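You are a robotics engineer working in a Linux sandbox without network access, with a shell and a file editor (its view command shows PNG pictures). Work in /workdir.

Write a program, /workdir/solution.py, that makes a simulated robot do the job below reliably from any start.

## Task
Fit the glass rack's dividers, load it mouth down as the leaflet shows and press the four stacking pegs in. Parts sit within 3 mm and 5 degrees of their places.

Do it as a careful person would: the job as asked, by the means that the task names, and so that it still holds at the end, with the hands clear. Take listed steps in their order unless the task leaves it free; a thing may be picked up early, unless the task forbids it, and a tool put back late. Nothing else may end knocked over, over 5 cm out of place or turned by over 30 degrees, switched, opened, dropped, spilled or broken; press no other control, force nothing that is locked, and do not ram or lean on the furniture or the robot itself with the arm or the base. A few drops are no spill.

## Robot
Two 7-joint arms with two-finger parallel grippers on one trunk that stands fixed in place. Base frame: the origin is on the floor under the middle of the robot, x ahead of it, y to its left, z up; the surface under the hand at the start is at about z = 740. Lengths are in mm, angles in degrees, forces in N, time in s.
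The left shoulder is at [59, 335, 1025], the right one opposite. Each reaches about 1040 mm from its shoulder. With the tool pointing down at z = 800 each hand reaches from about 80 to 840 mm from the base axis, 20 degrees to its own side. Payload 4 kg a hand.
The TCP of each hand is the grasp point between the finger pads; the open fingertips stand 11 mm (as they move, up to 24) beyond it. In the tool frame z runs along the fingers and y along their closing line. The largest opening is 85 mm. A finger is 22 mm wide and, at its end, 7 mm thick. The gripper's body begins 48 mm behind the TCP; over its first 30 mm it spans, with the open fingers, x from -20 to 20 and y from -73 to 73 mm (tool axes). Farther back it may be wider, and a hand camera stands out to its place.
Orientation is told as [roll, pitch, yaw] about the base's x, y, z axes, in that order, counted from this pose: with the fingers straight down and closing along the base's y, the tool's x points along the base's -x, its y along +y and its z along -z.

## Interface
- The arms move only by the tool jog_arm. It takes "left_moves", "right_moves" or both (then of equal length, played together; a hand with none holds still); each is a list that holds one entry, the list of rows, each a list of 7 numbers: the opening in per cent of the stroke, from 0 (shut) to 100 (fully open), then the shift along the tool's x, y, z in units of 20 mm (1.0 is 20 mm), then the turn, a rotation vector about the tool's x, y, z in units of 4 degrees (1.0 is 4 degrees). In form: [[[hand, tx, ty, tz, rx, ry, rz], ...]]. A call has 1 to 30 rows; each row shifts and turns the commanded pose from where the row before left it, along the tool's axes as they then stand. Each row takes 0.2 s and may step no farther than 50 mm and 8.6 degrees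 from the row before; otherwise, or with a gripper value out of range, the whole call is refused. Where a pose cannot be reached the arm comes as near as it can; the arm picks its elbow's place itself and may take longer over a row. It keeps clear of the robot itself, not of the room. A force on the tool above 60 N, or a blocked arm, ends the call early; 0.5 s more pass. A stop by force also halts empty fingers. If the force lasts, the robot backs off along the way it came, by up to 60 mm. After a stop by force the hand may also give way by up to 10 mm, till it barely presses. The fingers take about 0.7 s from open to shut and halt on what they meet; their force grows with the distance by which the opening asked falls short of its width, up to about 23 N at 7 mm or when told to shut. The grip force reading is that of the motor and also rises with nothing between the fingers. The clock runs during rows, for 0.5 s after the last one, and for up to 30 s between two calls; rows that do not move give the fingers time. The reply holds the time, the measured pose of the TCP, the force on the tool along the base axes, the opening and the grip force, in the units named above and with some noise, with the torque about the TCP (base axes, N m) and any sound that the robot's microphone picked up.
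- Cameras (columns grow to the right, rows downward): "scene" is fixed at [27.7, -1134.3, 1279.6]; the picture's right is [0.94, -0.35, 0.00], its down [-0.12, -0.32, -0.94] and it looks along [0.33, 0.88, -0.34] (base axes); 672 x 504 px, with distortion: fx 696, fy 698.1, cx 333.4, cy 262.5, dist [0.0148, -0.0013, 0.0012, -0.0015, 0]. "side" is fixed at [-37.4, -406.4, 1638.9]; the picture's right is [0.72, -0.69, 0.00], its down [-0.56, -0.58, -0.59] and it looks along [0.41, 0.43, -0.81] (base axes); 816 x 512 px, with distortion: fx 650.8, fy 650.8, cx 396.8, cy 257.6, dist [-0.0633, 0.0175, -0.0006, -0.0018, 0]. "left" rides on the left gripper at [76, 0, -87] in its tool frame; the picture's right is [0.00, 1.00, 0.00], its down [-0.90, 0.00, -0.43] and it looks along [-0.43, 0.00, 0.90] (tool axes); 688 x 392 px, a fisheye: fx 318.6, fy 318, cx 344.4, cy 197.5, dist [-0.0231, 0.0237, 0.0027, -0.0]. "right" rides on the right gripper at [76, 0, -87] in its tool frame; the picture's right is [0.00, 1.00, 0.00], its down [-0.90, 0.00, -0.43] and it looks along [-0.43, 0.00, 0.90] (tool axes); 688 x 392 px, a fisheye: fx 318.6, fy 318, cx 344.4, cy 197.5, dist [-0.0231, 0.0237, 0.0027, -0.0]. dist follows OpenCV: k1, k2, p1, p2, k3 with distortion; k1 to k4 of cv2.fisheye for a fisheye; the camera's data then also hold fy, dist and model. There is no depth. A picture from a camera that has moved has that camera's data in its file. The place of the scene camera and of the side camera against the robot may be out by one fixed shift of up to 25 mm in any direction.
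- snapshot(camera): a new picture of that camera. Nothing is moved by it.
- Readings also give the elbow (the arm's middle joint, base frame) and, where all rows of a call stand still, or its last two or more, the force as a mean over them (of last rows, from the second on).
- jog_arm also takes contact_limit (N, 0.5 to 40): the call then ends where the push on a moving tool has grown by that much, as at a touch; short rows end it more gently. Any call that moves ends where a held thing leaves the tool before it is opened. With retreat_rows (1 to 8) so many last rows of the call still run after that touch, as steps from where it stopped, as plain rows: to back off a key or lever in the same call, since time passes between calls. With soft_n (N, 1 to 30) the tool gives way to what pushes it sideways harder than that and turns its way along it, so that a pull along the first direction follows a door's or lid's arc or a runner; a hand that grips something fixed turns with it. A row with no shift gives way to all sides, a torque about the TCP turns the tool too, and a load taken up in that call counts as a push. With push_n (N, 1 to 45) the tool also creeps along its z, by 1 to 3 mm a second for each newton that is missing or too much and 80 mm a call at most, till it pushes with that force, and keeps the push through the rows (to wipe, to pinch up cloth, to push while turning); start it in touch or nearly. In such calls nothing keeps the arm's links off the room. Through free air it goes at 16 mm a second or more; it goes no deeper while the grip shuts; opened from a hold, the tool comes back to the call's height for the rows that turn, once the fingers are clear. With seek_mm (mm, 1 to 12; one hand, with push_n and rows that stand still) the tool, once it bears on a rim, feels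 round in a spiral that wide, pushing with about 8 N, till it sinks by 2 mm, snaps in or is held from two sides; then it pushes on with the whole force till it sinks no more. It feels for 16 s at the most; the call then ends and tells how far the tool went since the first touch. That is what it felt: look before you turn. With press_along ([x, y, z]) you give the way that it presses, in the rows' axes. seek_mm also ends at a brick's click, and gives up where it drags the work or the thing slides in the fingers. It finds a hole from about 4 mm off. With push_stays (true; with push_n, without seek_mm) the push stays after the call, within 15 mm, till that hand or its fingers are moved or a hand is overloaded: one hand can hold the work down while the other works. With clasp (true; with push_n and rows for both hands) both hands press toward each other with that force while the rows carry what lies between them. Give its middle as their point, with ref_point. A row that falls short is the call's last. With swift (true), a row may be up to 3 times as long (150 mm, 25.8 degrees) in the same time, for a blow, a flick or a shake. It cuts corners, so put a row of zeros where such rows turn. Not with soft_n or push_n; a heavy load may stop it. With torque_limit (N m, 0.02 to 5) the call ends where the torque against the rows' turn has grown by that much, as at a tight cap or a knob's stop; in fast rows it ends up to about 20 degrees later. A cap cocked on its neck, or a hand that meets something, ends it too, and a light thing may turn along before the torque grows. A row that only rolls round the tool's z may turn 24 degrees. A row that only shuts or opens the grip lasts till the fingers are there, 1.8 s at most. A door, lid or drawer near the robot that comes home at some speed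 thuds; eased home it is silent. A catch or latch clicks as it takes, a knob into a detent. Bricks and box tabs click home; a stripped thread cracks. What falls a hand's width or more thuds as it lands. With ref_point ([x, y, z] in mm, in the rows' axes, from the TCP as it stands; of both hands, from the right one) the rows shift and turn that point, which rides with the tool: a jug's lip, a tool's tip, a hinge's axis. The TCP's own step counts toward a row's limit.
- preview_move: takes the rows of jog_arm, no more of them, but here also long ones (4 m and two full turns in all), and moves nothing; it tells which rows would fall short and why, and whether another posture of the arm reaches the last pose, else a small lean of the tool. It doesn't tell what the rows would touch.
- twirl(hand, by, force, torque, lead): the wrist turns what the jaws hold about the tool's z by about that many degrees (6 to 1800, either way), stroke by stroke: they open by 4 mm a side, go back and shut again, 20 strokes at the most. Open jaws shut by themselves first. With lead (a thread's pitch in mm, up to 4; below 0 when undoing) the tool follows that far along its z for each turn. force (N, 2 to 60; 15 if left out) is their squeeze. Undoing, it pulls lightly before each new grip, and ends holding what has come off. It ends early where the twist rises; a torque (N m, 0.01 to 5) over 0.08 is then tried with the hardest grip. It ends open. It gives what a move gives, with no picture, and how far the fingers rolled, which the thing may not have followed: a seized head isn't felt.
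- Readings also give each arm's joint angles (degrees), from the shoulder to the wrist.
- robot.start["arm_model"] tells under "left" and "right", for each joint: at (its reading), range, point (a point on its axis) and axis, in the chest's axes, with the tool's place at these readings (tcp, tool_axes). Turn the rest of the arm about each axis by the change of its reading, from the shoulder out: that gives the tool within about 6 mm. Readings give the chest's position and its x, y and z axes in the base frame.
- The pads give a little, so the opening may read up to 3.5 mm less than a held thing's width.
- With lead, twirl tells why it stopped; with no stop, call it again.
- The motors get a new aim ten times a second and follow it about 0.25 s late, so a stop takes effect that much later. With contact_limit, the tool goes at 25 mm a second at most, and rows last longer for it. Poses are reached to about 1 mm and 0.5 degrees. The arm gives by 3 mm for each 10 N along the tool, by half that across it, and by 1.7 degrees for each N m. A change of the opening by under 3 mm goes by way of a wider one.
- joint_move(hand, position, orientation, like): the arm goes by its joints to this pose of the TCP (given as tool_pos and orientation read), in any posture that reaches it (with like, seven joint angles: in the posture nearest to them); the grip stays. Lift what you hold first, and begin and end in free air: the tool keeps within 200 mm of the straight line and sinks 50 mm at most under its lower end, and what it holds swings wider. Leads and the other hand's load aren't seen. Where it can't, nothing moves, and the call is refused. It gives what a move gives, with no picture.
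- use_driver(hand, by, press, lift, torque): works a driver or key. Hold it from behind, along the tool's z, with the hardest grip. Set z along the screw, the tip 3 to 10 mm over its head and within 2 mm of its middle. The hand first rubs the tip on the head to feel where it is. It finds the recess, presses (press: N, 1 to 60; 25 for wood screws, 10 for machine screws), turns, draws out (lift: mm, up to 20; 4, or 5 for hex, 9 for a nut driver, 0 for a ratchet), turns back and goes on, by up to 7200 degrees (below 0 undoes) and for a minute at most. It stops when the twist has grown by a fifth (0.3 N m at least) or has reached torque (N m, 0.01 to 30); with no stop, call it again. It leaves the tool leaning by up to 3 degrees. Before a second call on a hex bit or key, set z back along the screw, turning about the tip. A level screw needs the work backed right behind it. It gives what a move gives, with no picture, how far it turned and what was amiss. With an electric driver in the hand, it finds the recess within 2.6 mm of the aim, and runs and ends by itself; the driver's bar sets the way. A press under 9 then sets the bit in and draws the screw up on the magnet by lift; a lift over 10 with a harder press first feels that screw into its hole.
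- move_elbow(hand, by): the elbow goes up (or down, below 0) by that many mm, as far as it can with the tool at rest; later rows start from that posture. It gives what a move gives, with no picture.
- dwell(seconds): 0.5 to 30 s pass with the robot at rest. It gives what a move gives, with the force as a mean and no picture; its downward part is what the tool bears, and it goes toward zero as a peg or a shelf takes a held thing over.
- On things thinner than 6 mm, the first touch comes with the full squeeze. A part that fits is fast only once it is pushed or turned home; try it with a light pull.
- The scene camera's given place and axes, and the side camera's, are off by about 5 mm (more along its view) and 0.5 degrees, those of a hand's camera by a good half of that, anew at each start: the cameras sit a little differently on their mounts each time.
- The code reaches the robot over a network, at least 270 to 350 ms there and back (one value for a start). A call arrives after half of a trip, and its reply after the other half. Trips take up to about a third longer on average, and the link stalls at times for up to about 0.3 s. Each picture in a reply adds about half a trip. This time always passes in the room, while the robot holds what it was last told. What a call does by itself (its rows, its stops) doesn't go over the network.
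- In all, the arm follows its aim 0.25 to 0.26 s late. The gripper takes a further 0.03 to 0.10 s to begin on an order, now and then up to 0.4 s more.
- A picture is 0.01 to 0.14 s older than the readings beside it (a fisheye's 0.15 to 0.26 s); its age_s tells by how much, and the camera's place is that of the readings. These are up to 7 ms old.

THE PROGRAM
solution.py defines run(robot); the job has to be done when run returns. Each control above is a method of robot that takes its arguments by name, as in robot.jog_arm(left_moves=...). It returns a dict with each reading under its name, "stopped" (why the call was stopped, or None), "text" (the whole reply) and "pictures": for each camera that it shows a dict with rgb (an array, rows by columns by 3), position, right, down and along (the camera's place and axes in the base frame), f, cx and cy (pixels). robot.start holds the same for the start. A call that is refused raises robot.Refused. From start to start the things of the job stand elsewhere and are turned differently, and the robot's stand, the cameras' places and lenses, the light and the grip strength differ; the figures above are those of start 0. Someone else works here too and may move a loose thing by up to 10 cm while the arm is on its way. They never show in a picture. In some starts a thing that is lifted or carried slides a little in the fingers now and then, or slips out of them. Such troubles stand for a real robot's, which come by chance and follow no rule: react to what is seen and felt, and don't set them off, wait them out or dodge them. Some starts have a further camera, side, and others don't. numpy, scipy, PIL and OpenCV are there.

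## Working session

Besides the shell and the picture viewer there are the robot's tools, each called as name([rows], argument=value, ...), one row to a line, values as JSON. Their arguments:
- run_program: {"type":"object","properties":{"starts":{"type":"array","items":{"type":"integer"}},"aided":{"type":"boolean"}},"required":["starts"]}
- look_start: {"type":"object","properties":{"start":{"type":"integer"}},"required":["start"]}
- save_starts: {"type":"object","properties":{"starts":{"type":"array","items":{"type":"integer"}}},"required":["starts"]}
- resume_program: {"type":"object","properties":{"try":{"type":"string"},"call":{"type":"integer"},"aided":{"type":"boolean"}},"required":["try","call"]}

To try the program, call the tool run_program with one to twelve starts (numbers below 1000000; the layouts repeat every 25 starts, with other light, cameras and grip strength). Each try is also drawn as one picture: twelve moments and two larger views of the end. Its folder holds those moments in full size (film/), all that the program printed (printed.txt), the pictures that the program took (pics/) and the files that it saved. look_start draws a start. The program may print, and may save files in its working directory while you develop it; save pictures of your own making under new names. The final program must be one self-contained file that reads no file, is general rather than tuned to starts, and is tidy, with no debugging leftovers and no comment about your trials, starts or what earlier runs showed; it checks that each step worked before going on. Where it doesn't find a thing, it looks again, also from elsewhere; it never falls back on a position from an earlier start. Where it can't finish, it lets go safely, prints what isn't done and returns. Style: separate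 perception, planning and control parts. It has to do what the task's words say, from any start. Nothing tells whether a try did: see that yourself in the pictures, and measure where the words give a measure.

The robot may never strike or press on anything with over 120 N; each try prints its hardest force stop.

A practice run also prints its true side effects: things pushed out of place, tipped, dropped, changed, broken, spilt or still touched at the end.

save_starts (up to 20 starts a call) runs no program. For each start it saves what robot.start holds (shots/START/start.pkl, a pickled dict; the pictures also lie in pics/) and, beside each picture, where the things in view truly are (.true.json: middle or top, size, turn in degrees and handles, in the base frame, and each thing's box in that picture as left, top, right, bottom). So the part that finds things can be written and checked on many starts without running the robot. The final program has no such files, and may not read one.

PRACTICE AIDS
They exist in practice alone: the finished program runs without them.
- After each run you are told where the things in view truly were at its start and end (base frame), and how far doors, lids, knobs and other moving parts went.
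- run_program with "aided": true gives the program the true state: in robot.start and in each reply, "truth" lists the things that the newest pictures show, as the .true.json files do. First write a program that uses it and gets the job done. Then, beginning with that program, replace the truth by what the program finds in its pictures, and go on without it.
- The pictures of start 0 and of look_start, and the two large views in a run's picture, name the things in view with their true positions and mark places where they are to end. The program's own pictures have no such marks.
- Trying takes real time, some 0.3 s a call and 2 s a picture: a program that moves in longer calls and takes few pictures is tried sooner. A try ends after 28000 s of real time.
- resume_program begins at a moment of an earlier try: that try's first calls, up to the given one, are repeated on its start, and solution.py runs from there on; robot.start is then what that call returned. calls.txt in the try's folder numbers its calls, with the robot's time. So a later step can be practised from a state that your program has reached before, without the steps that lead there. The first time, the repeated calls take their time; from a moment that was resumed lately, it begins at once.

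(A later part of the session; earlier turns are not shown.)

View /tmp/m.png

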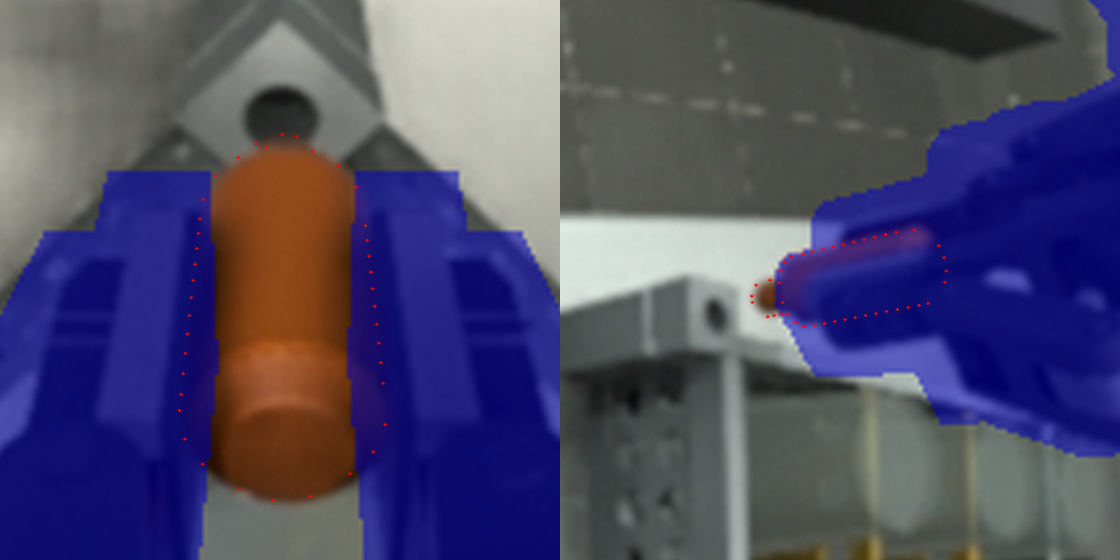

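```bash
cd /workdir; wc -l src/*.py; cat dev/build.sh dev/ev.sh
```

```text
   314 src/00_head.py
   145 src/10_camera.py
   163 src/20_rack.py
   277 src/30_parts.py
    68 src/35_leaflet.py
   122 src/40_scene.py
   359 src/50_plan.py
   182 src/60_arm.py
   514 src/70_job.py
  2144 total
#!/bin/bash
# build.sh            -> clean solution ; build.sh debug [extra.py] -> with logging
cd /workdir
if [ "$1" = debug ]; then cat src/*.py dev/debug.py $2 > solution.py; else cat src/*.py > solution.py; fi
python3 -c "import ast;ast.parse(open('/workdir/solution.py').read())"
#!/bin/bash
# ev.sh run [starts...] : the notable events of each start
r=$1; shift
for s in ${@:-$(ls -d /workdir/runs/${r}_start* | sed 's/.*start//' | sort -n)}; do echo "== $s"; grep -nE '^!!|preview NO|RELAY|^END|Traceback|Error|thud' /workdir/runs/${r}_start$s/log.txt | sed 's/ ([0-9.]*s)//' | cut -c1-${W:-170} | awk '{k=$0; sub(/^[0-9]*:/,"",k); if(k!=p) print; p=k}' | head -${N:-14}; done
```

```bash
cd /workdir; cat src/70_job.py
```

```text
@dataclass
class Load:
    """A part in a hand, with its pose in the tool's frame."""
    arm: Arm
    kind: str
    in_hand: Pose
    stopovers: list

    @property
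    def part(self):
        return Part(self.kind, self.arm.pose @ self.in_hand)

    def tool_for(self, pose):
        return pose @ self.in_hand.inverse()


class Job:
    """Takes the leaflet's steps one by one, checks each, and starts a step anew after a setback."""

    def __init__(self, robot):
        self.robot = robot
        readings = dict(robot.start)
        left, right = (Arm(robot, side, readings) for side in SIDES)
        left.other, right.other = right, left
        self.arms = {"left": left, "right": right}
        self.scene = Scene()
        self.planner = Planner(self.scene, robot.start)
        self.load = None
        self.last_seen = None

    # ---- Moving about

    def carries(self, arm):
        return bool(self.load) and self.load.arm is arm

    def check_hold(self):
        load = self.load
        if load and ("left the tool" in load.arm.stopped or load.arm.opening < 0.5 * grip_width(load.kind, load.in_hand)):
            self.load, self.last_seen = None, load.part
            raise Setback(f"the {NAMES[load.kind]} slipped out of the fingers")

    def go(self, arm, *waypoints, step=40.0):
        arrived = arm.move(*waypoints, step=step)
        self.check_hold()
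        if not arrived:
            raise Setback(f"the {arm.side} hand did not get where it was sent")

    def way(self, arm, goal):
        load = Part(self.load.kind, self.load.in_hand).surface() if self.carries(arm) else None
        return self.planner.route(arm.side, arm.aim, goal, max(arm.opening, arm.asked), load, arm.other.block())

    def reach(self, arm, *goals):
        """Goes over the things on the table to the first of the goals that has a free way; tells whether one had."""
        for goal in goals:
            way = self.way(arm, goal)
            if way and arm.can_pass(way):
                self.go(arm, *way, step=28.0 if self.carries(arm) else 45.0)
                return True
        return False

    def travel(self, arm, *goals):
        """Like reach; if need be, by way of the parking spot and with the other hand out of the way."""
        if self.reach(arm, *goals):
            return
        self.park(arm, untwist=True)
        if self.reach(arm, *goals):
            return
        if not self.carries(arm.other):
            self.park(arm.other)
        if not self.reach(arm, *goals):
            raise Setback(f"there is no free way for the {arm.side} hand")

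    def park(self, arm, untwist=False):
        """Takes a hand high up to its own side, and sets its arm's posture right there if it needs that."""
        y = SIDES[arm.side] * 450 + (self.scene.rack.p[1] / 3 if self.scene.rack else 0)
        spot = Pose(np.array([445.0, y, TABLE + 290]), tool_axes(0))
        there = np.linalg.norm(arm.pose.p - spot.p) < 20 or self.reach(arm, spot)
        if not there:
            inward = np.array([min(arm.pose.p[0], 480), *arm.pose.p[1:]])
            self.reach(arm, *(Pose(np.array([x, y, z]), arm.pose.R) for z in (spot.p[2], spot.p[2] - 50)
                              for x, y, _ in (spot.p, (spot.p + inward) / 2, inward)))
        if (untwist or arm.twisted or not there) and arm.pose.p[2] > TABLE + 225:
            arm.untwist(spot.p)
            self.check_hold()

    def look_at(self, point, distance=300.0, arm=None):
        """A picture from over a point, by the hand on that side."""
        arm = arm or self.arms["left" if point[1] > self.scene.rack.p[1] - 40 else "right"]
        if np.linalg.norm((arm.other.pose.p - point)[:2]) < 330:
            self.park(arm.other)
        arm.asked = STROKE
        self.travel(arm, *self.planner.viewpoints(arm.side, point, arm.pose, distance))
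        return arm.look()

    # ---- Getting to know the scene

    def find_rack(self):
        left, right = self.arms.values()
        left.asked = right.asked = STROKE
        self.park(right)
        if left.twisted:
            self.park(left)
        views = [right.look()]
        for x, y in ((420, 60), (400, -80), (470, 200)):
            self.go(left, Pose(np.array([x, y, TABLE + 300.0]), tool_axes(0)))
            views.append(left.look())
            rack = face_tag(views, search_rack(views))
            self.scene.leaflet = find_leaflet(views)
            if rack and self.scene.leaflet:
                self.scene.rack = rack
                return
        raise Setback("the rack and the leaflet were not both seen")

    def calibrate(self, arm, anchor):
        """Fits a camera's mount from views all round the rack. The anchor's arm gives the frame for both."""
        scene, sign, views = self.scene, SIDES[arm.side], []
        self.park(arm.other)
        arm.asked = STROKE
        for yaw, lean, x, y, distance in ((0, 0, 0, 120, 260), (0, 0, 0, 0, 230), (0, 22, -30, 0, 240),
                                          (90, -22, 0, 0, 240), (180, -22, 0, 0, 240), (180, -10, -20, 130, 260)):
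            R = tool_axes(sign * yaw, lean)
            aimed = scene.rack.p + [x, sign * y, RACK_WALL]
            tool = Pose(aimed - distance * R @ turn(EY, -17) @ EZ - R @ CAMERA_ON_TOOL, R)
            if self.reach(arm, tool):
                views.append(arm.look())
        mount, rack, share = fit_mount(views, scene.rack)
        if len(views) < 4 or share < 0.6:
            raise Setback("the rack did not keep its place in the pictures")
        shift = (scene.rack.p - rack.p) * [1, 1, 0]
        shift = (0 if anchor or np.linalg.norm(shift) > 2 else shift) + (TABLE - rack.p[2]) * EZ
        arm.set_mount(np.append(mount, shift))
        scene.rack = rack.shifted(shift)
        for view in views:
            view.set_mount(arm.mount)
        return views

    def survey(self):
        scene = self.scene
        self.find_rack()
        views = {}
        for arm in self.arms.values():
            views[arm.side] = self.calibrate(arm, anchor=arm.side == "left")
            beside = scene.rack.p[1] + SIDES[arm.side] * 300
            for x in (660, 380):
                views[arm.side].append(self.look_at(np.array([x, beside, TABLE]), 350.0, arm))
        scene.leaflet = find_leaflet(views["left"][:4] + views["right"][:4]) or scene.leaflet
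        plan = read_plan(views["left"] + views["right"], scene.leaflet)
        if not plan:
            view = self.look_at(scene.leaflet.page.apply([*PAGE_PLAN, 0]) - 60 * EX, 260.0)
            plan = read_plan([view], find_leaflet([view]) or scene.leaflet)
        if not plan:
            raise Setback("the leaflet's plan could not be read")
        scene.places = rack_places(plan)
        scene.loose = []
        for kind in ("green", "brass", "blue", "yellow", "peg", "clear"):
            for side in SIDES if kind not in GLASSES else reversed(SIDES):
                centre = (560, scene.rack.p[1] + SIDES[side] * 290)
                scene.discover(views[side][:1] + views[side][-3:], kind, centre, (360, 330))
        for kind in COUNT:
            self.search(kind, COUNT[kind], 4)
        scene.fittings = tray_fittings([part for part in scene.loose if part.kind in DIVIDERS])
        return True

    def search(self, kind, wanted, most=99):
        """Looks from more places until as many loose parts of a kind are known as are wanted."""
        scene = self.scene
        y = scene.rack.p[1]
        spots = [np.array([x, y + aside, TABLE]) for aside in (0, 280, -280, 480, -480) for x in (340, 560, 780)
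                 if abs(aside) > PAGE_HALF or x < scene.leaflet.pose.p[0]]
        if self.last_seen:
            here = np.array([*self.last_seen.middle[:2], TABLE])
            spots = [here] + sorted(spots, key=lambda spot: np.linalg.norm(spot - here))
        for spot in spots[:most]:
            if sum(part.kind == kind for part in scene.loose) >= wanted:
                break
            try:
                scene.recheck([self.look_at(spot, 320.0)], spot, 200.0)
            except Setback:
                continue

    # ---- Picking up

    def post_lookout(self, arm, part, busy):
        """Puts the idle hand where its camera sees the part arrive, clear of the poses in which the other is busy."""
        avoid = [block for tool in busy for block in arm.other.block(tool)]
        arm.asked = STROKE
        spots = self.planner.lookouts(arm.side, part, arm.pose, avoid)
        if (any(np.linalg.norm(spot.p - arm.pose.p) < 45 and np.linalg.norm(to_rotvec(spot.R.T @ arm.pose.R)) < 15
                for spot in spots) and self.planner.room([arm.pose], STROKE, avoid) > 3):
            return
        if not self.load and spots and not self.way(arm, spots[0]):
            self.park(arm.other)
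        if not self.reach(arm, *spots):
            self.park(arm, untwist=True)
            self.reach(arm, *spots)

    def choose_fetch(self, kind, targets):
        """The best plan that the arm can follow, with the other hand posted for it; and its stopovers, if it needs one."""
        scene, hands = self.scene, {side: arm.pose for side, arm in self.arms.items()}
        self.search(kind, 1)
        parts = sorted((part for part in scene.loose if part.kind == kind), key=lambda part: (
            part.tilt < 20, not scene.over_rack(part.middle), np.linalg.norm(part.middle - scene.rack.p)))
        for part, direct in itertools.product(parts, (True, False)):
            goals = targets if direct else self.planner.stopovers(part, targets, hands)
            for plan in self.planner.fetches(part, goals, hands)[:10]:
                arm, hover = self.arms[plan.side], backed(plan.tool, HIGH_HOVER)
                arrival = raised(plan.end, entry_height(kind))
                self.post_lookout(arm.other, Part(kind, arrival @ plan.grip.inverse()), [hover, plan.tool, arrival])
                there = self.way(arm, hover)
                load = Part(kind, plan.grip.inverse()).surface()
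                onward = there and self.planner.route(arm.side, plan.tool, arrival, plan.opening, load, arm.other.block(), part)
                if onward and arm.can_pass([*there, plan.tool, *onward, plan.end]):
                    return plan, [] if direct else goals
        raise Setback(f"no {NAMES[kind]} was found where a hand can take it")

    def fetch(self, kind, targets):
        """Picks up a part of this kind, looking twice on the way down whether it is still there."""
        scene = self.scene
        for arm in self.arms.values():
            if arm.twisted:
                self.park(arm)
        plan, stopovers = self.choose_fetch(kind, targets)
        arm, part = self.arms[plan.side], plan.part
        arm.asked = plan.opening
        self.travel(arm, backed(plan.tool, HIGH_HOVER))
        self.last_seen, planned = part, plan.tool
        views = [arm.look()]
        scene.recheck(views, part.middle, 110.0)
        if (part not in scene.loose or np.linalg.norm(plan.tool.p - planned.p) > 12
                or self.planner.pick_room(part, plan.tool, plan.opening) < 0.3):
            raise Setback(f"the {NAMES[kind]} or its neighbours are not where they were")
        self.go(arm, backed(plan.tool, LOW_HOVER), step=25.0)
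        views.append(arm.look())
        if refit(views[1:], part, scene.obstacles(but=part)).fit < FAINT_FIT:
            self.go(arm, backed(plan.tool, HIGH_HOVER))
            scene.recheck([arm.look()], part.middle, 110.0)
            raise Setback(f"the {NAMES[kind]} is no longer under the hand")
        part.pose = refit(views, part, scene.obstacles(but=part)).pose
        arm.settle(backed(plan.tool, LOW_HOVER), within=0.8)
        if arm.feel_to(plan.tool, 4.0, 2.5) > 4.0:
            raise Setback(f"the fingers met something on their way down to the {NAMES[kind]}")
        arm.settle(plan.tool, within=0.8, tries=1)
        arm.grip(0)
        width = grip_width(kind, plan.grip.inverse())
        if arm.opening < 0.3 * width:
            scene.loose.remove(part)
            scene.mirages.append((kind, part.middle))
        if not -(5 if kind in GLASSES else 2.2) < arm.opening - width < (2.2 if kind in DIVIDERS else 5):
            raise Setback(f"the fingers did not close on the {NAMES[kind]}")
        scene.loose.remove(part)
        in_hand = arm.pose.inverse() @ skewed(part, plan.skew)
        centred = in_hand.shifted(-Part(kind, in_hand).middle[1] * EY)
        self.load = Load(arm, kind, centred, stopovers)
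        if part.tilt < 3 and not scene.over_rack(part.middle, 40) and part.pose.p[2] < TABLE + 8:
            scene.stands.append(part.pose.p)

    # ---- Putting in

    def sight(self, rack_too=True):
        """Measures the rack and the held part with both cameras; gives how far the part had slid."""
        load, scene = self.load, self.scene
        views = [load.arm.look(), load.arm.other.look()]
        if rack_too and not scene.follow_rack(views, [load.part]):
            raise Setback("the rack is not to be seen where it was")
        held = fit_held(views, load.kind, load.arm.pose, load.in_hand, scene.obstacles())
        slid = np.linalg.norm(held.surface() - Part(load.kind, load.in_hand).surface(), axis=1).max()
        if held.fit < FAINT_FIT:
            return 0.0
        load.in_hand = held.pose
        return slid

    def bring(self, places):
        """Carries the load over one of the places; gives that place and the part's seat in the rack's frame."""
        load, scene, arm = self.load, self.scene, self.load.arm
        rise, parked = entry_height(load.kind), False
        for _ in range(5):
            targets = [scene.rack @ place.pose for place in places]
            for _, index, seat in self.planner.seats(arm.side, load.kind, load.in_hand, targets, arm.pose):
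                arrival = raised(load.tool_for(seat), rise)
                if arm.can_pass([*(self.way(arm, arrival) or [arrival]), load.tool_for(seat)]):
                    break
            else:
                if not parked:
                    parked = True
                    self.park(arm, untwist=True)
                    self.park(arm.other)
                    continue
                hands = {side: each.pose for side, each in self.arms.items()}
                load.stopovers = self.planner.stopovers(load.part, targets, hands)
                raise Setback(f"the {NAMES[load.kind]} cannot be put in as it is held")
            self.post_lookout(arm.other, Part(load.kind, raised(seat, rise)), [arm.pose, arrival])
            if not self.reach(arm, arrival):
                self.travel(arm, arrival)
                self.post_lookout(arm.other, load.part, [arrival])
            seat = scene.rack.inverse() @ seat
            self.sight()
            if np.linalg.norm(raised(load.tool_for(scene.rack @ seat), rise).p - arrival.p) < 6:
                return places[index], seat
        raise Setback(f"the {NAMES[load.kind]} keeps shifting")

    def thread_in(self, seat):
        """Enters a divider one end first and sets that end against the wall, which leaves all the play to the other."""
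        load, arm = self.load, self.load.arm
        first = -1 if seat.R[0, 0] > 0 else 1
        tools = [load.tool_for(seat @ Pose(np.array([first * shift, 0, DIVIDER_HEIGHT - depth]), turn(EY, first * tilt)))
                 for depth, shift, tilt in ((-12, -2.2, 3.5), (0, -2.2, 3.5), (0, 1.5, 3.5), (10, 1.5, 1.5), (18, 0, 0))]
        self.go(arm, tools[0])
        arm.settle(tools[0], within=0.7, tries=2)
        return arm.move(*tools[1:], step=4.0, contact_limit=10.0)

    def lower(self, seat):
        """Lowers a divider or a glass until it stands on its seat; tells whether it got there."""
        load, arm = self.load, self.load.arm
        tool, divider = load.tool_for(seat), load.kind in DIVIDERS
        if divider:
            self.thread_in(seat)
        else:
            self.go(arm, raised(tool, DIVIDER_HEIGHT + 7))
            arm.settle(raised(tool, DIVIDER_HEIGHT + 7), within=1.0)
        self.check_hold()
        left = arm.feel_to(raised(tool, 9), 10.0 if divider else 4.0, 3.0)
        self.check_hold()
        if left > 3:
            return False
        for tries_left in range(4, -1, -1):
            if not divider:
                arm.settle(raised(tool, 6), within=0.7)
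            left = arm.feel_to(raised(tool, -4), 10.0 if divider else 3.0, 6.5)
            self.check_hold()
            if divider or left > 9 or not tries_left or np.linalg.norm((load.part.pose.p - seat.p)[:2]) < 1.3:
                return left < 9

    def press_in(self, seat):
        """Finds the post's hole with the peg's pin and presses it home; tells whether it went in."""
        arm, tool = self.load.arm, self.load.tool_for(seat)

        def sunk():
            self.check_hold()
            return PIN - (arm.pose.p[2] - tool.p[2])

        self.go(arm, raised(tool, PIN + 4))
        arm.settle(raised(tool, PIN + 4))
        arm.feel_to(raised(tool, PIN - 6), 4.0, 8.0)
        if sunk() < 2.5:
            arm.seek(-EZ, 12.0, 3.0)
        if sunk() > 2.5:
            arm.press(PEG_PUSH, PIN + 4 - sunk())
        return sunk() > 6

    def let_go(self):
        load, self.load = self.load, None
        load.arm.ease()
        load.arm.grip(load.arm.opening + release_gap(load.kind))
        self.last_seen = load.part
        self.go(load.arm, raised(load.arm.aim, 30), raised(load.arm.aim, HIGH_HOVER), step=20.0)

    def put_in(self, places):
        scene, arm, kind = self.scene, self.load.arm, self.load.kind
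        place, seat = self.bring(places)
        if not (self.press_in if kind == "peg" else self.lower)(scene.rack @ seat):
            self.go(arm, raised(self.load.tool_for(scene.rack @ seat), entry_height(kind)), step=10.0)
            raise Setback(f"the {NAMES[kind]} met something on its way in")
        place.filled = place.pose
        self.let_go()
        self.inspect([arm.look(), arm.other.look()], [place])
        return bool(place.filled)

    def put_down(self):
        """Sets the load on a free spot, from which it is then picked up anew."""
        load, arm = self.load, self.load.arm
        stopovers, load.stopovers = load.stopovers, []
        for _, _, pose in self.planner.seats(arm.side, load.kind, load.in_hand, stopovers, arm.pose):
            tool = load.tool_for(pose)
            if arm.can_pass([raised(tool, HIGH_HOVER), tool]):
                break
        else:
            raise Setback(f"there is no spot to put the {NAMES[load.kind]} down on")
        if np.linalg.norm((arm.other.pose.p - tool.p)[:2]) < 350:
            self.park(arm.other)
        self.travel(arm, raised(tool, 40))
        self.sight(rack_too=False)
        tool = load.tool_for(pose)
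        self.go(arm, raised(tool, 15), step=10.0)
        arm.feel_to(raised(tool, -5), 2.5, 9.0)
        self.check_hold()
        self.scene.loose.append(Part(load.kind, pose))
        self.let_go()

    # ---- Checking

    def closer_look(self, place):
        """Measures the part at a place from two more sides."""
        scene = self.scene
        part, views = Part(place.kind, scene.rack @ place.pose), []
        for arm in self.arms.values():
            self.post_lookout(arm, part, [])
            views.append(arm.look())
        with suppress(Setback):
            views.append(self.look_at(part.middle, 220.0))
        scene.follow_rack(views)
        return scene.measure(views, place)

    def push_home(self, part):
        """Presses on a peg or on a divider's higher half with the shut fingertips."""
        tops = part.pose.apply([[x, 0, part.height] for x in ((-60, 60) if part.kind in DIVIDERS else (0,))])
        for side, tool in self.planner.pushes(part, tops[tops[:, 2].argmax()]):
            arm = self.arms[side]
            self.park(arm.other)
            if arm.can_pass([raised(tool, 40), tool]):
                arm.asked = 0
                self.travel(arm, raised(tool, 40))
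                self.go(arm, raised(tool, 6), step=15.0)
                arm.settle(raised(tool, 6), within=1.0)
                arm.feel_to(raised(tool, -8), 3.0, 14.0)
                arm.press(PEG_PUSH + 8, PIN)
                return self.go(arm, raised(tool, HIGH_HOVER), step=20.0)

    def inspect(self, views, places):
        """Measures the parts at these places and pushes home what stands proud. What sits amiss counts as loose."""
        scene = self.scene
        scene.follow_rack(views)
        for place, part in [(place, scene.measure(views, place)) for place in places]:
            if not place.holds(part):
                part = self.closer_look(place)
            for _ in range(2):
                if not place.holds(part) and place.stands_proud(part):
                    self.push_home(Part(part.kind, scene.rack @ part.pose))
                    part = self.closer_look(place)
            place.filled = part.pose if place.holds(part) else None
            if not place.filled and part.fit > FAINT_FIT:
                scene.loose.append(Part(part.kind, scene.rack @ part.pose, part.fit))

    # ---- The whole job

    def recover(self):
        """Lifts the empty hands clear after a setback."""
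        for arm in self.arms.values():
            if not self.carries(arm) and arm.pose.p[2] < TABLE + 130:
                if arm.asked == 0:
                    arm.grip(arm.opening + 10)
                arm.move(raised(arm.pose, min(HIGH_HOVER, TABLE + 160 - arm.pose.p[2])), step=20.0)

    def attempt(self, step, tries):
        """Repeats a step until it tells that it has worked; after more than one setback the arms start afresh."""
        reasons = []
        for _ in range(tries):
            self.planner.daring = 8.0 * len(reasons)
            try:
                if len(reasons) > 1:
                    for arm in self.arms.values():
                        self.park(arm, untwist=not self.carries(arm))
                if step():
                    return
            except Setback as setback:
                reasons.append(str(setback))
                self.recover()
        raise Setback(reasons[-1] if reasons else "a part does not stay in its place")

    def fill_next(self):
        """Works on the first place that is still empty; tells whether one more is filled."""
        empty = [place for place in self.scene.places if not place.filled]
        if not empty:
            return True
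        kind = self.load.kind if self.load else empty[0].kind
        places = [place for place in empty if place.kind == kind]
        if not self.load:
            self.fetch(kind, [self.scene.rack @ place.pose for place in places])
        return self.put_down() if self.load.stopovers else self.put_in(places)

    def final_check(self):
        middle = self.scene.rack.p + RACK_WALL * EZ
        views = [self.look_at(middle + 60 * SIDES[arm.side] * EY, 280.0, arm) for arm in self.arms.values()]
        self.inspect(views, self.scene.places)
        return True

    def do(self):
        self.attempt(self.survey, 4)
        places = self.scene.places
        for _ in range(4):
            while not all(place.filled for place in places):
                self.attempt(self.fill_next, 12)
            self.attempt(self.final_check, 3)
            if all(place.filled for place in places):
                break

    def stand_clear(self):
        """Puts down what is still held and takes both hands away."""
        if self.load:
            with suppress(Setback):
                self.load.stopovers = self.planner.stopovers(self.load.part, None, None)
                self.put_down()
        if self.load:
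            with suppress(Setback):
                self.load.arm.feel_to(raised(self.load.arm.pose, TABLE - self.load.part.surface()[:, 2].min()), 2.5, 999)
                self.let_go()
        self.recover()
        for arm in self.arms.values():
            with suppress(Setback):
                self.park(arm)


def run(robot):
    job = Job(robot)
    try:
        job.do()
    except Setback as setback:
        print(f"Stopped: {setback}.")
    job.stand_clear()
    for kind, count in COUNT.items():
        missing = count - sum(part.kind == kind for part in job.scene.seated())
        if missing:
            print(f"Not done: {missing} of {count} of the kind '{NAMES[kind]}' not seen in place.")
```

```bash
cd /workdir; cat src/00_head.py src/10_camera.py
```

```text
"""Fit a glass rack's dividers, load its glasses mouth down and press its stacking pegs in.

Lengths are in mm and angles in degrees, in the robot's base frame unless a name says otherwise.
The file has four parts: what is known of the parts and the hand, perception, planning, control.
"""
import itertools
from contextlib import suppress
from dataclasses import dataclass
from functools import cached_property, lru_cache

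import cv2
import numpy as np
from scipy.optimize import least_squares
from scipy.spatial.transform import Rotation

# ======================================================================================
# The parts, the hand and small geometric helpers
# ======================================================================================

TABLE = 740.0
TRAY = 4.0
TRAY_RIM = 12.0
CLIP_TOP = 25.0

# The rack's own frame: the origin is under its middle, x points away from the red tag, z up.
RACK_INNER = 97.7
RACK_OUTER = 104.2
RACK_FLOOR = 6.0
RACK_WALL = 60.1
RACK_TOP = 60.3
RACK_HALF = 118.2
POST = 108.0
POST_HOLE = 5.1
GUIDE = 33.0
CELL = 66.0
TAG_HALF = 40.0

DIVIDER_HALF = 96.5
DIVIDER_THICK = 3.2
DIVIDER_HEIGHT = 54.0
DIVIDER_CHAMFER = 2.8

# Outlines of the round parts as (height over the lower end, radius); glasses stand mouth down.
OUTLINE = {
    "clear": ((0.0, 26.1), (84.0, 21.0), (88.0, 19.0)),
    "green": ((0.0, 26.6), (78.2, 20.5), (82.3, 18.7)),
    "brass": ((0.0, 24.0), (72.5, 21.8), (76.0, 20.6)),
    "peg": ((0.0, 3.6), (1.5, 4.8), (14.0, 4.8), (14.0, 9.5), (50.5, 9.5), (55.0, 6.3)),
}
PIN = 14.0

# The leaflet's page: x to the reader's right from its middle, y up its slope from the table.
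PAGE_HALF = 210.0
PAGE_FOOT, PAGE_TOP = 8.0, 307.0
PAGE_SLOPE = 60.0
PAGE_PLAN = (100.2, 51.0)
PAGE_CELL = 19.3

GLASSES = ("clear", "green", "brass")
DIVIDERS = ("blue", "yellow")
COUNT = {"blue": 2, "yellow": 2, "clear": 3, "green": 3, "brass": 3, "peg": 4}
NAMES = {"blue": "blue divider", "yellow": "yellow divider", "clear": "tasting glass",
         "green": "green beaker", "brass": "brass measure", "peg": "stacking peg"}
HUES = {"peg": (10, 28), "brass": (36, 60), "yellow": (36, 60), "green": (125, 155), "blue": (210, 232)}

EX, EY, EZ = np.eye(3)
TOOL_DOWN = np.diag([-1.0, 1.0, -1.0])
CAMERA_ON_TOOL = np.array([76.0, 0.0, -87.0])
STROKE = 85.0


def unit(v):
    v = np.asarray(v, float)
    return v / np.maximum(np.linalg.norm(v, axis=-1, keepdims=True), 1e-12)


def turn(axis, degrees):
    return Rotation.from_rotvec(unit(axis) * degrees, degrees=True).as_matrix()


def from_rotvec(degrees):
    return Rotation.from_rotvec(degrees, degrees=True).as_matrix()


def to_rotvec(matrix):
    return Rotation.from_matrix(matrix).as_rotvec(degrees=True)


def wrap(degrees, period=360.0):
    return (degrees + period / 2) % period - period / 2


def heading(v):
    return float(np.degrees(np.arctan2(v[1], v[0])))


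def angle_between(a, b):
    return float(np.degrees(np.arccos(np.clip(unit(a) @ unit(b), -1, 1))))


def tool_axes(yaw, lean=0.0):
    """The tool pointing down, turned by yaw; with lean its fingers tip away from its camera."""
    return turn(EZ, yaw) @ turn(EY, -lean) @ TOOL_DOWN


def axes_around(z):
    """Right-handed axes whose third one is z; where z leans, the second one is level."""
    z = unit(z)
    y = unit(np.cross(z, EZ if abs(z[2]) < 0.99 else EX))
    return np.column_stack([np.cross(y, z), y, z])


@dataclass
class Pose:
    p: np.ndarray
    R: np.ndarray

    def __matmul__(self, other):
        return Pose(self.p + self.R @ other.p, self.R @ other.R)

    def inverse(self):
        return Pose(-self.R.T @ self.p, self.R.T)

    def apply(self, points):
        return np.asarray(points, float) @ self.R.T + self.p

    def local(self, points):
        return (np.asarray(points, float) - self.p) @ self.R

    def shifted(self, by):
        return Pose(self.p + np.asarray(by, float), self.R)

    @property
    def yaw(self):
        return heading(self.R[:, 0])


def level_pose(x, y, z, yaw):
    return Pose(np.array([x, y, z], float), turn(EZ, yaw))


@dataclass(eq=False)
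class Part:
    """A divider, glass or peg. Its frame: the origin at its lower end, z up as it is to sit, x along a divider."""
    kind: str
    pose: Pose
    fit: float = 0.0

    @property
    def axis(self):
        return self.pose.R[:, 2]

    @property
    def height(self):
        return height_of(self.kind)

    @property
    def middle(self):
        return self.pose.apply([0, 0, self.height / 2])

    @property
    def tilt(self):
        return angle_between(self.axis, EZ)

    @property
    def block(self):
        return Block.spanning(self.pose, (-DIVIDER_HALF, DIVIDER_HALF), (-DIVIDER_THICK / 2, DIVIDER_THICK / 2),
                              (0, DIVIDER_HEIGHT))

    def surface(self):
        """Points spread over its skin."""
        if self.kind in DIVIDERS:
            return self.pose.apply(box_corners(np.linspace(-DIVIDER_HALF, DIVIDER_HALF, 25), (0,),
                                               np.linspace(0, DIVIDER_HEIGHT, 4)))
        heights = np.linspace(0, self.height, 7)
        return self.pose.apply(np.vstack([circle(12) * radius_of(self.kind, h) + h * EZ for h in heights]))

    def distance(self, points):
        if self.kind in DIVIDERS:
            return self.block.distance(points)
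        q = self.pose.local(points)
        beside = np.hypot(q[..., 0], q[..., 1]) - radius_of(self.kind, q[..., 2])
        beyond = np.abs(q[..., 2] - self.height / 2) - self.height / 2
        return np.hypot(np.maximum(beside, 0), np.maximum(beyond, 0)) + np.minimum(np.maximum(beside, beyond), 0)


@dataclass(eq=False)
class Block:
    pose: Pose
    half: np.ndarray

    @staticmethod
    def spanning(frame, *spans):
        return Block(Pose(frame.apply(np.mean(spans, axis=1)), frame.R), np.ptp(spans, axis=1) / 2)

    def distance(self, points):
        q = np.abs(self.pose.local(points)) - self.half
        return np.linalg.norm(np.maximum(q, 0), axis=-1) + np.minimum(q.max(axis=-1), 0)


@dataclass(eq=False)
class Leaflet:
    """The leaflet on its stand. Its frame: the origin under the middle of its foot, x away from the reader."""
    pose: Pose

    @property
    def page(self):
        slope = turn(EY, -PAGE_SLOPE) @ EX
        return self.pose @ Pose(np.zeros(3), np.column_stack([-EY, slope, np.cross(-EY, slope)]))

    def distance(self, points):
        q, top = self.pose.local(points), PAGE_TOP * turn(EY, -PAGE_SLOPE) @ EX
        return np.maximum.reduce([self.page.local(points)[..., 2], np.abs(q[..., 1]) - PAGE_HALF, -q[..., 0],
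                                  q[..., 0] - top[0] - 10, q[..., 2] - top[2]]) - 3


def rack_blocks(rack):
    post = (2 * POST - RACK_HALF, RACK_HALF)
    blocks = [Block.spanning(rack, (-RACK_INNER, RACK_INNER), (-RACK_INNER, RACK_INNER), (0, RACK_FLOOR))]
    for quarter in range(4):
        frame = rack @ level_pose(0, 0, 0, 90 * quarter)
        blocks += [Block.spanning(frame, (RACK_INNER, RACK_OUTER), (-POST, POST), (0, RACK_WALL)),
                   Block.spanning(frame, post, post, (0, RACK_TOP))]
    return blocks


def tray_fittings(dividers):
    """The clips in which the dividers stand on their tray, and the row of peg sockets beyond the outer yellow one."""
    blocks = [Block.spanning(divider.pose, (x - 7, x + 7), (-4.5, 4.5), (-TRAY, CLIP_TOP - TRAY - 1))
              for divider in dividers for x in (-70, 70)]
    if sorted(divider.kind for divider in dividers) == sorted(2 * DIVIDERS):
        blue, yellow = (np.mean([d.pose.p for d in dividers if d.kind == kind], axis=0) for kind in DIVIDERS)
        row = level_pose(*(blue + yellow)[:2] / 2, TABLE, heading(blue - yellow))
        blocks += [Block.spanning(row, (-160, -145), (y - 7.5, y + 7.5), (0, 19)) for y in (-90, -30, 30, 90)]
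    return blocks


def clearance(obstacles, points, radii=0.0, enough=30.0):
    """The least gap between balls at these points and the obstacles, as far as it is under enough."""
    middle = (points.min(axis=0) + points.max(axis=0)) / 2
    extent = np.max(np.linalg.norm(points - middle, axis=1) + radii)
    for obstacle in obstacles:
        if obstacle.distance(middle) - extent < enough:
            enough = min(enough, float(np.min(obstacle.distance(points) - radii)))
    return enough


def height_of(kind):
    return DIVIDER_HEIGHT if kind in DIVIDERS else OUTLINE[kind][-1][0]


def radius_of(kind, height):
    return np.interp(height, *zip(*OUTLINE[kind]))


def circle(count):
    angles = np.arange(count) * 2 * np.pi / count
    return np.column_stack([np.cos(angles), np.sin(angles), 0 * angles])


def box_corners(xs, ys, zs):
    return np.array(list(itertools.product(xs, ys, zs)), float)


def finger_joint(opening):
    """Where a finger's inner joint stands in the tool's y and z at this opening."""
    y = opening / 2 + 7.5
    return y, -77.5 + np.sqrt(57.5 ** 2 - (y - 13.2) ** 2)


def fingertip(opening):
    """How far the fingertips stand beyond the TCP at this opening."""
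    return finger_joint(opening)[1] + 44.5


def finger_parts(opening):
    """The corners of the convex pieces of both fingers and the palm, in the tool's frame."""
    y, z = finger_joint(opening)
    gap = opening / 2
    swing = np.radians(38.4 - 45.8 * opening / STROKE)
    crank = 30.6 + 31.8 * np.cos(swing), -83.5 + 31.8 * np.sin(swing)

    def link(half, a, b, radius=6.0):
        return np.vstack([box_corners((-half, half), (c[0] - radius, c[0] + radius),
                                      (c[1] - radius, c[1] + radius)) for c in (a, b)])

    finger = [box_corners((-11, 11), (gap, gap + 7), (z + 7, z + 44.5)),
              np.vstack([box_corners((-8, 8), (gap + 7, gap + 13), (z + 37,)),
                         box_corners((-8, 8), (gap + 7, gap + 17), (z + 5,))]),
              link(13.5, (y, z), (y + 18, z - 6.5)),
              link(19.5, (13.2, -77.5), (y, z)),
              link(8.0, crank, (y + 18, z - 6.5))]
    palm = box_corners((-20, 20), (-42, 42), (-95, -68))
    return finger + [part * [1, -1, 1] for part in finger] + [palm]


def body_balls():
    """The hand behind its fingers, with its camera and wrist, as balls (x, y, z, radius) in the tool's frame."""
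    wrist = [(0, 0, z, 46) for z in np.arange(-125.0, -340, -25)]
    camera = [(x, y, -102, 21) for x in (45, 66, 86) for y in (-10, 10)]
    housing = [(45, y, -195, 32) for y in (-25, 0, 25)]
    return np.array(wrist + camera + housing, float)


@lru_cache(maxsize=None)
def hand_balls(opening):
    """The whole hand at this opening, as balls (x, y, z, radius) in the tool's frame."""
    shares = np.linspace(0, 1, 7)[:, None]
    points = np.vstack([a + shares * (b - a) for part in finger_parts(opening)
                        for a, b in itertools.combinations(part, 2)])
    points = points[np.argsort(-np.abs(points) @ (1, 1, 0), kind="stable")]
    cell = np.where(points[:, 2:] > -20, 3.0, 9.0)
    points = points[np.unique(np.hstack([np.floor(points / cell), cell]), axis=0, return_index=True)[1]]
    return np.vstack([np.column_stack([points, np.zeros(len(points))]), body_balls()])

# ======================================================================================
# Perception
# ======================================================================================

# The share of a model's edges that has to lie on the picture's.
RACK_FIT = 0.55
FAINT_FIT = 0.3
GOOD_FIT = 0.45
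SURE_FIT = 0.65


class View:
    """One picture of a hand's fisheye camera, with the camera's place and what hides the scene."""

    def __init__(self, picture, hand_solids, mount):
        self.rgb = np.ascontiguousarray(picture["rgb"])
        u, _, vt = np.linalg.svd(np.array([picture[k] for k in ("right", "down", "along")], float).T)
        self.told = Pose(np.array(picture["position"], float), u @ vt)
        self.focal = np.array([picture["f"], picture.get("fy", picture["f"])], float)
        self.centre = np.array([picture["cx"], picture["cy"]], float)
        self.lens = np.array(picture["dist"], float)
        self._tints = {}
        self.set_mount(mount)
        self.grey = self.rgb.astype(np.float32).mean(axis=2)
        self.clear = self._clear_of(hand_solids)

    def set_mount(self, mount):
        """mount: the camera's true shift and turn on its hand, and the shift of all that its arm reads."""
        self.pose = (self.told @ Pose(np.array(mount[:3]), from_rotvec(mount[3:6]))).shifted(mount[6:])

    @cached_property
    def colour(self):
        """The picture without its colour cast; most of what it shows is grey."""
        rgb = self.rgb.astype(np.float32)
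        plain = rgb[(self.clear > 0) & (rgb.min(axis=2) > 30) & (rgb.max(axis=2) < 245)][::7]
        plain = plain[np.ptp(plain, axis=1) < 0.3 * plain.max(axis=1)]
        return rgb / np.median(plain / plain.mean(axis=1, keepdims=True), axis=0)

    def tint(self, kind):
        """Two images of a kind's colour: how surely each pixel has it, from 0 to 1, and how much of it."""
        if HUES[kind] not in self._tints:
            low, high = HUES[kind]
            hue = cv2.cvtColor(self.colour / 255, cv2.COLOR_RGB2HSV)[..., 0]
            chroma = np.ptp(self.colour, axis=2) / (self.colour.max(axis=2) + 25)
            sure = np.clip(1 + np.minimum(hue - low, high - hue) / 6, 0, 1) * np.clip((chroma - 0.1) / 0.2, 0, 1)
            weights = np.cos(np.radians((low + high) / 2 - np.array([0, 120, 240]))).astype(np.float32)
            self._tints[HUES[kind]] = sure.astype(np.float32), self.colour @ weights
        return self._tints[HUES[kind]]

    @cached_property
    def grain(self):
        """The way that edges run at each pixel, as a doubled angle's cosine and sine, faint edges included."""
        smooth = cv2.GaussianBlur(self.colour, (0, 0), 1.0)
        gx, gy = (cv2.Sobel(smooth, cv2.CV_32F, *axis, scale=0.125) for axis in ((1, 0), (0, 1)))
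        xx, yy, xy = (gx * gx).mean(axis=2), (gy * gy).mean(axis=2), (gx * gy).mean(axis=2)
        return np.dstack([xx - yy, 2 * xy]) * (self.clear / (xx + yy + 1.5))[..., None]

    def _bend(self, theta):
        t2, k = theta * theta, self.lens
        return 1 + t2 * (k[0] + t2 * (k[1] + t2 * (k[2] + t2 * k[3])))

    def project(self, points):
        q = self.pose.local(points)
        r = np.maximum(np.hypot(q[..., 0], q[..., 1]), 1e-9)
        theta = np.arctan2(r, q[..., 2])
        return q[..., :2] * (theta * self._bend(theta) / r)[..., None] * self.focal + self.centre

    def rays(self, pixels):
        m = (np.asarray(pixels, float) - self.centre) / self.focal
        bent = np.maximum(np.hypot(m[..., 0], m[..., 1]), 1e-9)
        theta = bent
        for _ in range(6):
            theta = bent / self._bend(theta)
        q = np.concatenate([m * (np.sin(theta) / bent)[..., None], np.cos(theta)[..., None]], -1)
        return q @ self.pose.R.T

    def on_level(self, pixels, z):
        d = self.rays(pixels)
        return self.pose.p + d * ((z - self.pose.p[2]) / np.minimum(d[..., 2], -1e-3))[..., None]

    def cover(self, solids, grow=0):
        """The mask of the pixels that these convex solids, each given by points, cover."""
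        mask = np.zeros(self.rgb.shape[:2], np.uint8)
        for points in solids:
            if self.pose.local(points)[:, 2].min() > 1.0:
                hull = cv2.convexHull(np.round(self.project(points) * 8).astype(np.int32))
                cv2.fillConvexPoly(mask, hull, 1, shift=3)
        return cv2.dilate(mask, np.ones((2 * grow + 1,) * 2, np.uint8)) if grow else mask

    def _clear_of(self, hand_solids):
        hidden = self.cover(hand_solids, grow=4)
        rows, cols = np.indices(hidden.shape)
        hidden[np.hypot(cols - self.centre[0], rows - self.centre[1]) > 338] = 1
        hidden[:2] = hidden[-2:] = 1
        return (1 - hidden).astype(np.float32)

    @staticmethod
    def sample(image, pixels):
        flat = np.asarray(pixels, np.float32).reshape(-1, 2)
        count, width = len(flat), 1024
        flat = np.vstack([flat, np.zeros((width - count % width, 2), np.float32)])
        values = cv2.remap(image, flat.reshape(-1, width, 2), None, cv2.INTER_LINEAR)
        return values.reshape(-1, *image.shape[2:])[:count].reshape(np.shape(pixels)[:-1] + image.shape[2:])

    def sees(self, points, obstacles=()):
        """Which of the points are in the picture and hidden by neither a hand nor an obstacle."""
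        seen = self.sample(self.clear, self.project(points)) > 0.99
        if len(obstacles) and seen.any():
            lines = points[:, None] + unit(self.pose.p - points)[:, None] * np.arange(5.0, 130, 3.5)[:, None]
            for obstacle in obstacles:
                near = seen & (obstacle.distance(lines[:, 2::5]).min(axis=1) < 11)
                seen[near] = obstacle.distance(lines[near]).min(axis=1) > 1.0
        return seen

    def normals(self, points, tangents, outward):
        """Pixels of edge points and the edges' normals in the picture, signed as outward."""
        pixels = self.project(points)
        along = unit(self.project(points + 0.5 * tangents) - pixels)
        normal = along[:, ::-1] * [1, -1]
        side = np.sum((self.project(points + 0.5 * outward) - pixels) * normal, axis=1)
        return pixels, normal * np.where(side < 0, -1, 1)[:, None]

    def edge_offsets(self, image, pixels, normals, reach, sign, least):
        """Searches along the normals for the nearest clear step of the image.

        sign is -1 where the image must fall along the normal, 1 where rise, 0 for either.
        Gives each step's offset in pixels and whether there is one.
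        """
        steps = np.arange(-reach - 1.5, reach + 1.6, 0.5)
        line = pixels[:, None] + steps[None, :, None] * normals[:, None]
        beside = normals[:, None, ::-1] * [1, -1]
        profile = sum(self.sample(image, line + k * beside) for k in (-1, 0, 1)) / 3
        slope = profile[:, 4:] - profile[:, :-4]
        sign = np.broadcast_to(sign, len(pixels))[:, None]
        slope = np.where(sign == 0, np.abs(slope), slope * sign)
        mid = slope[:, 1:-1]
        peak = (mid >= slope[:, :-2]) & (mid > slope[:, 2:]) & (mid > least)
        merit = peak * np.sqrt(np.maximum(mid, 0)) * np.exp(-0.5 * (steps[3:-3] / (0.7 * reach)) ** 2)
        best, rows = merit.argmax(axis=1), np.arange(len(pixels))
        a, b, c = (slope[rows, best + k] for k in range(3))
        offset = steps[3:-3][best] + 0.25 * (a - c) / np.minimum(a - 2 * b + c, -1e-9)
        free = self.sample(self.clear, line[:, [0, len(steps) // 2, -1]]).min(axis=1) > 0.99
        return offset, (merit[rows, best] > 0) & free
```

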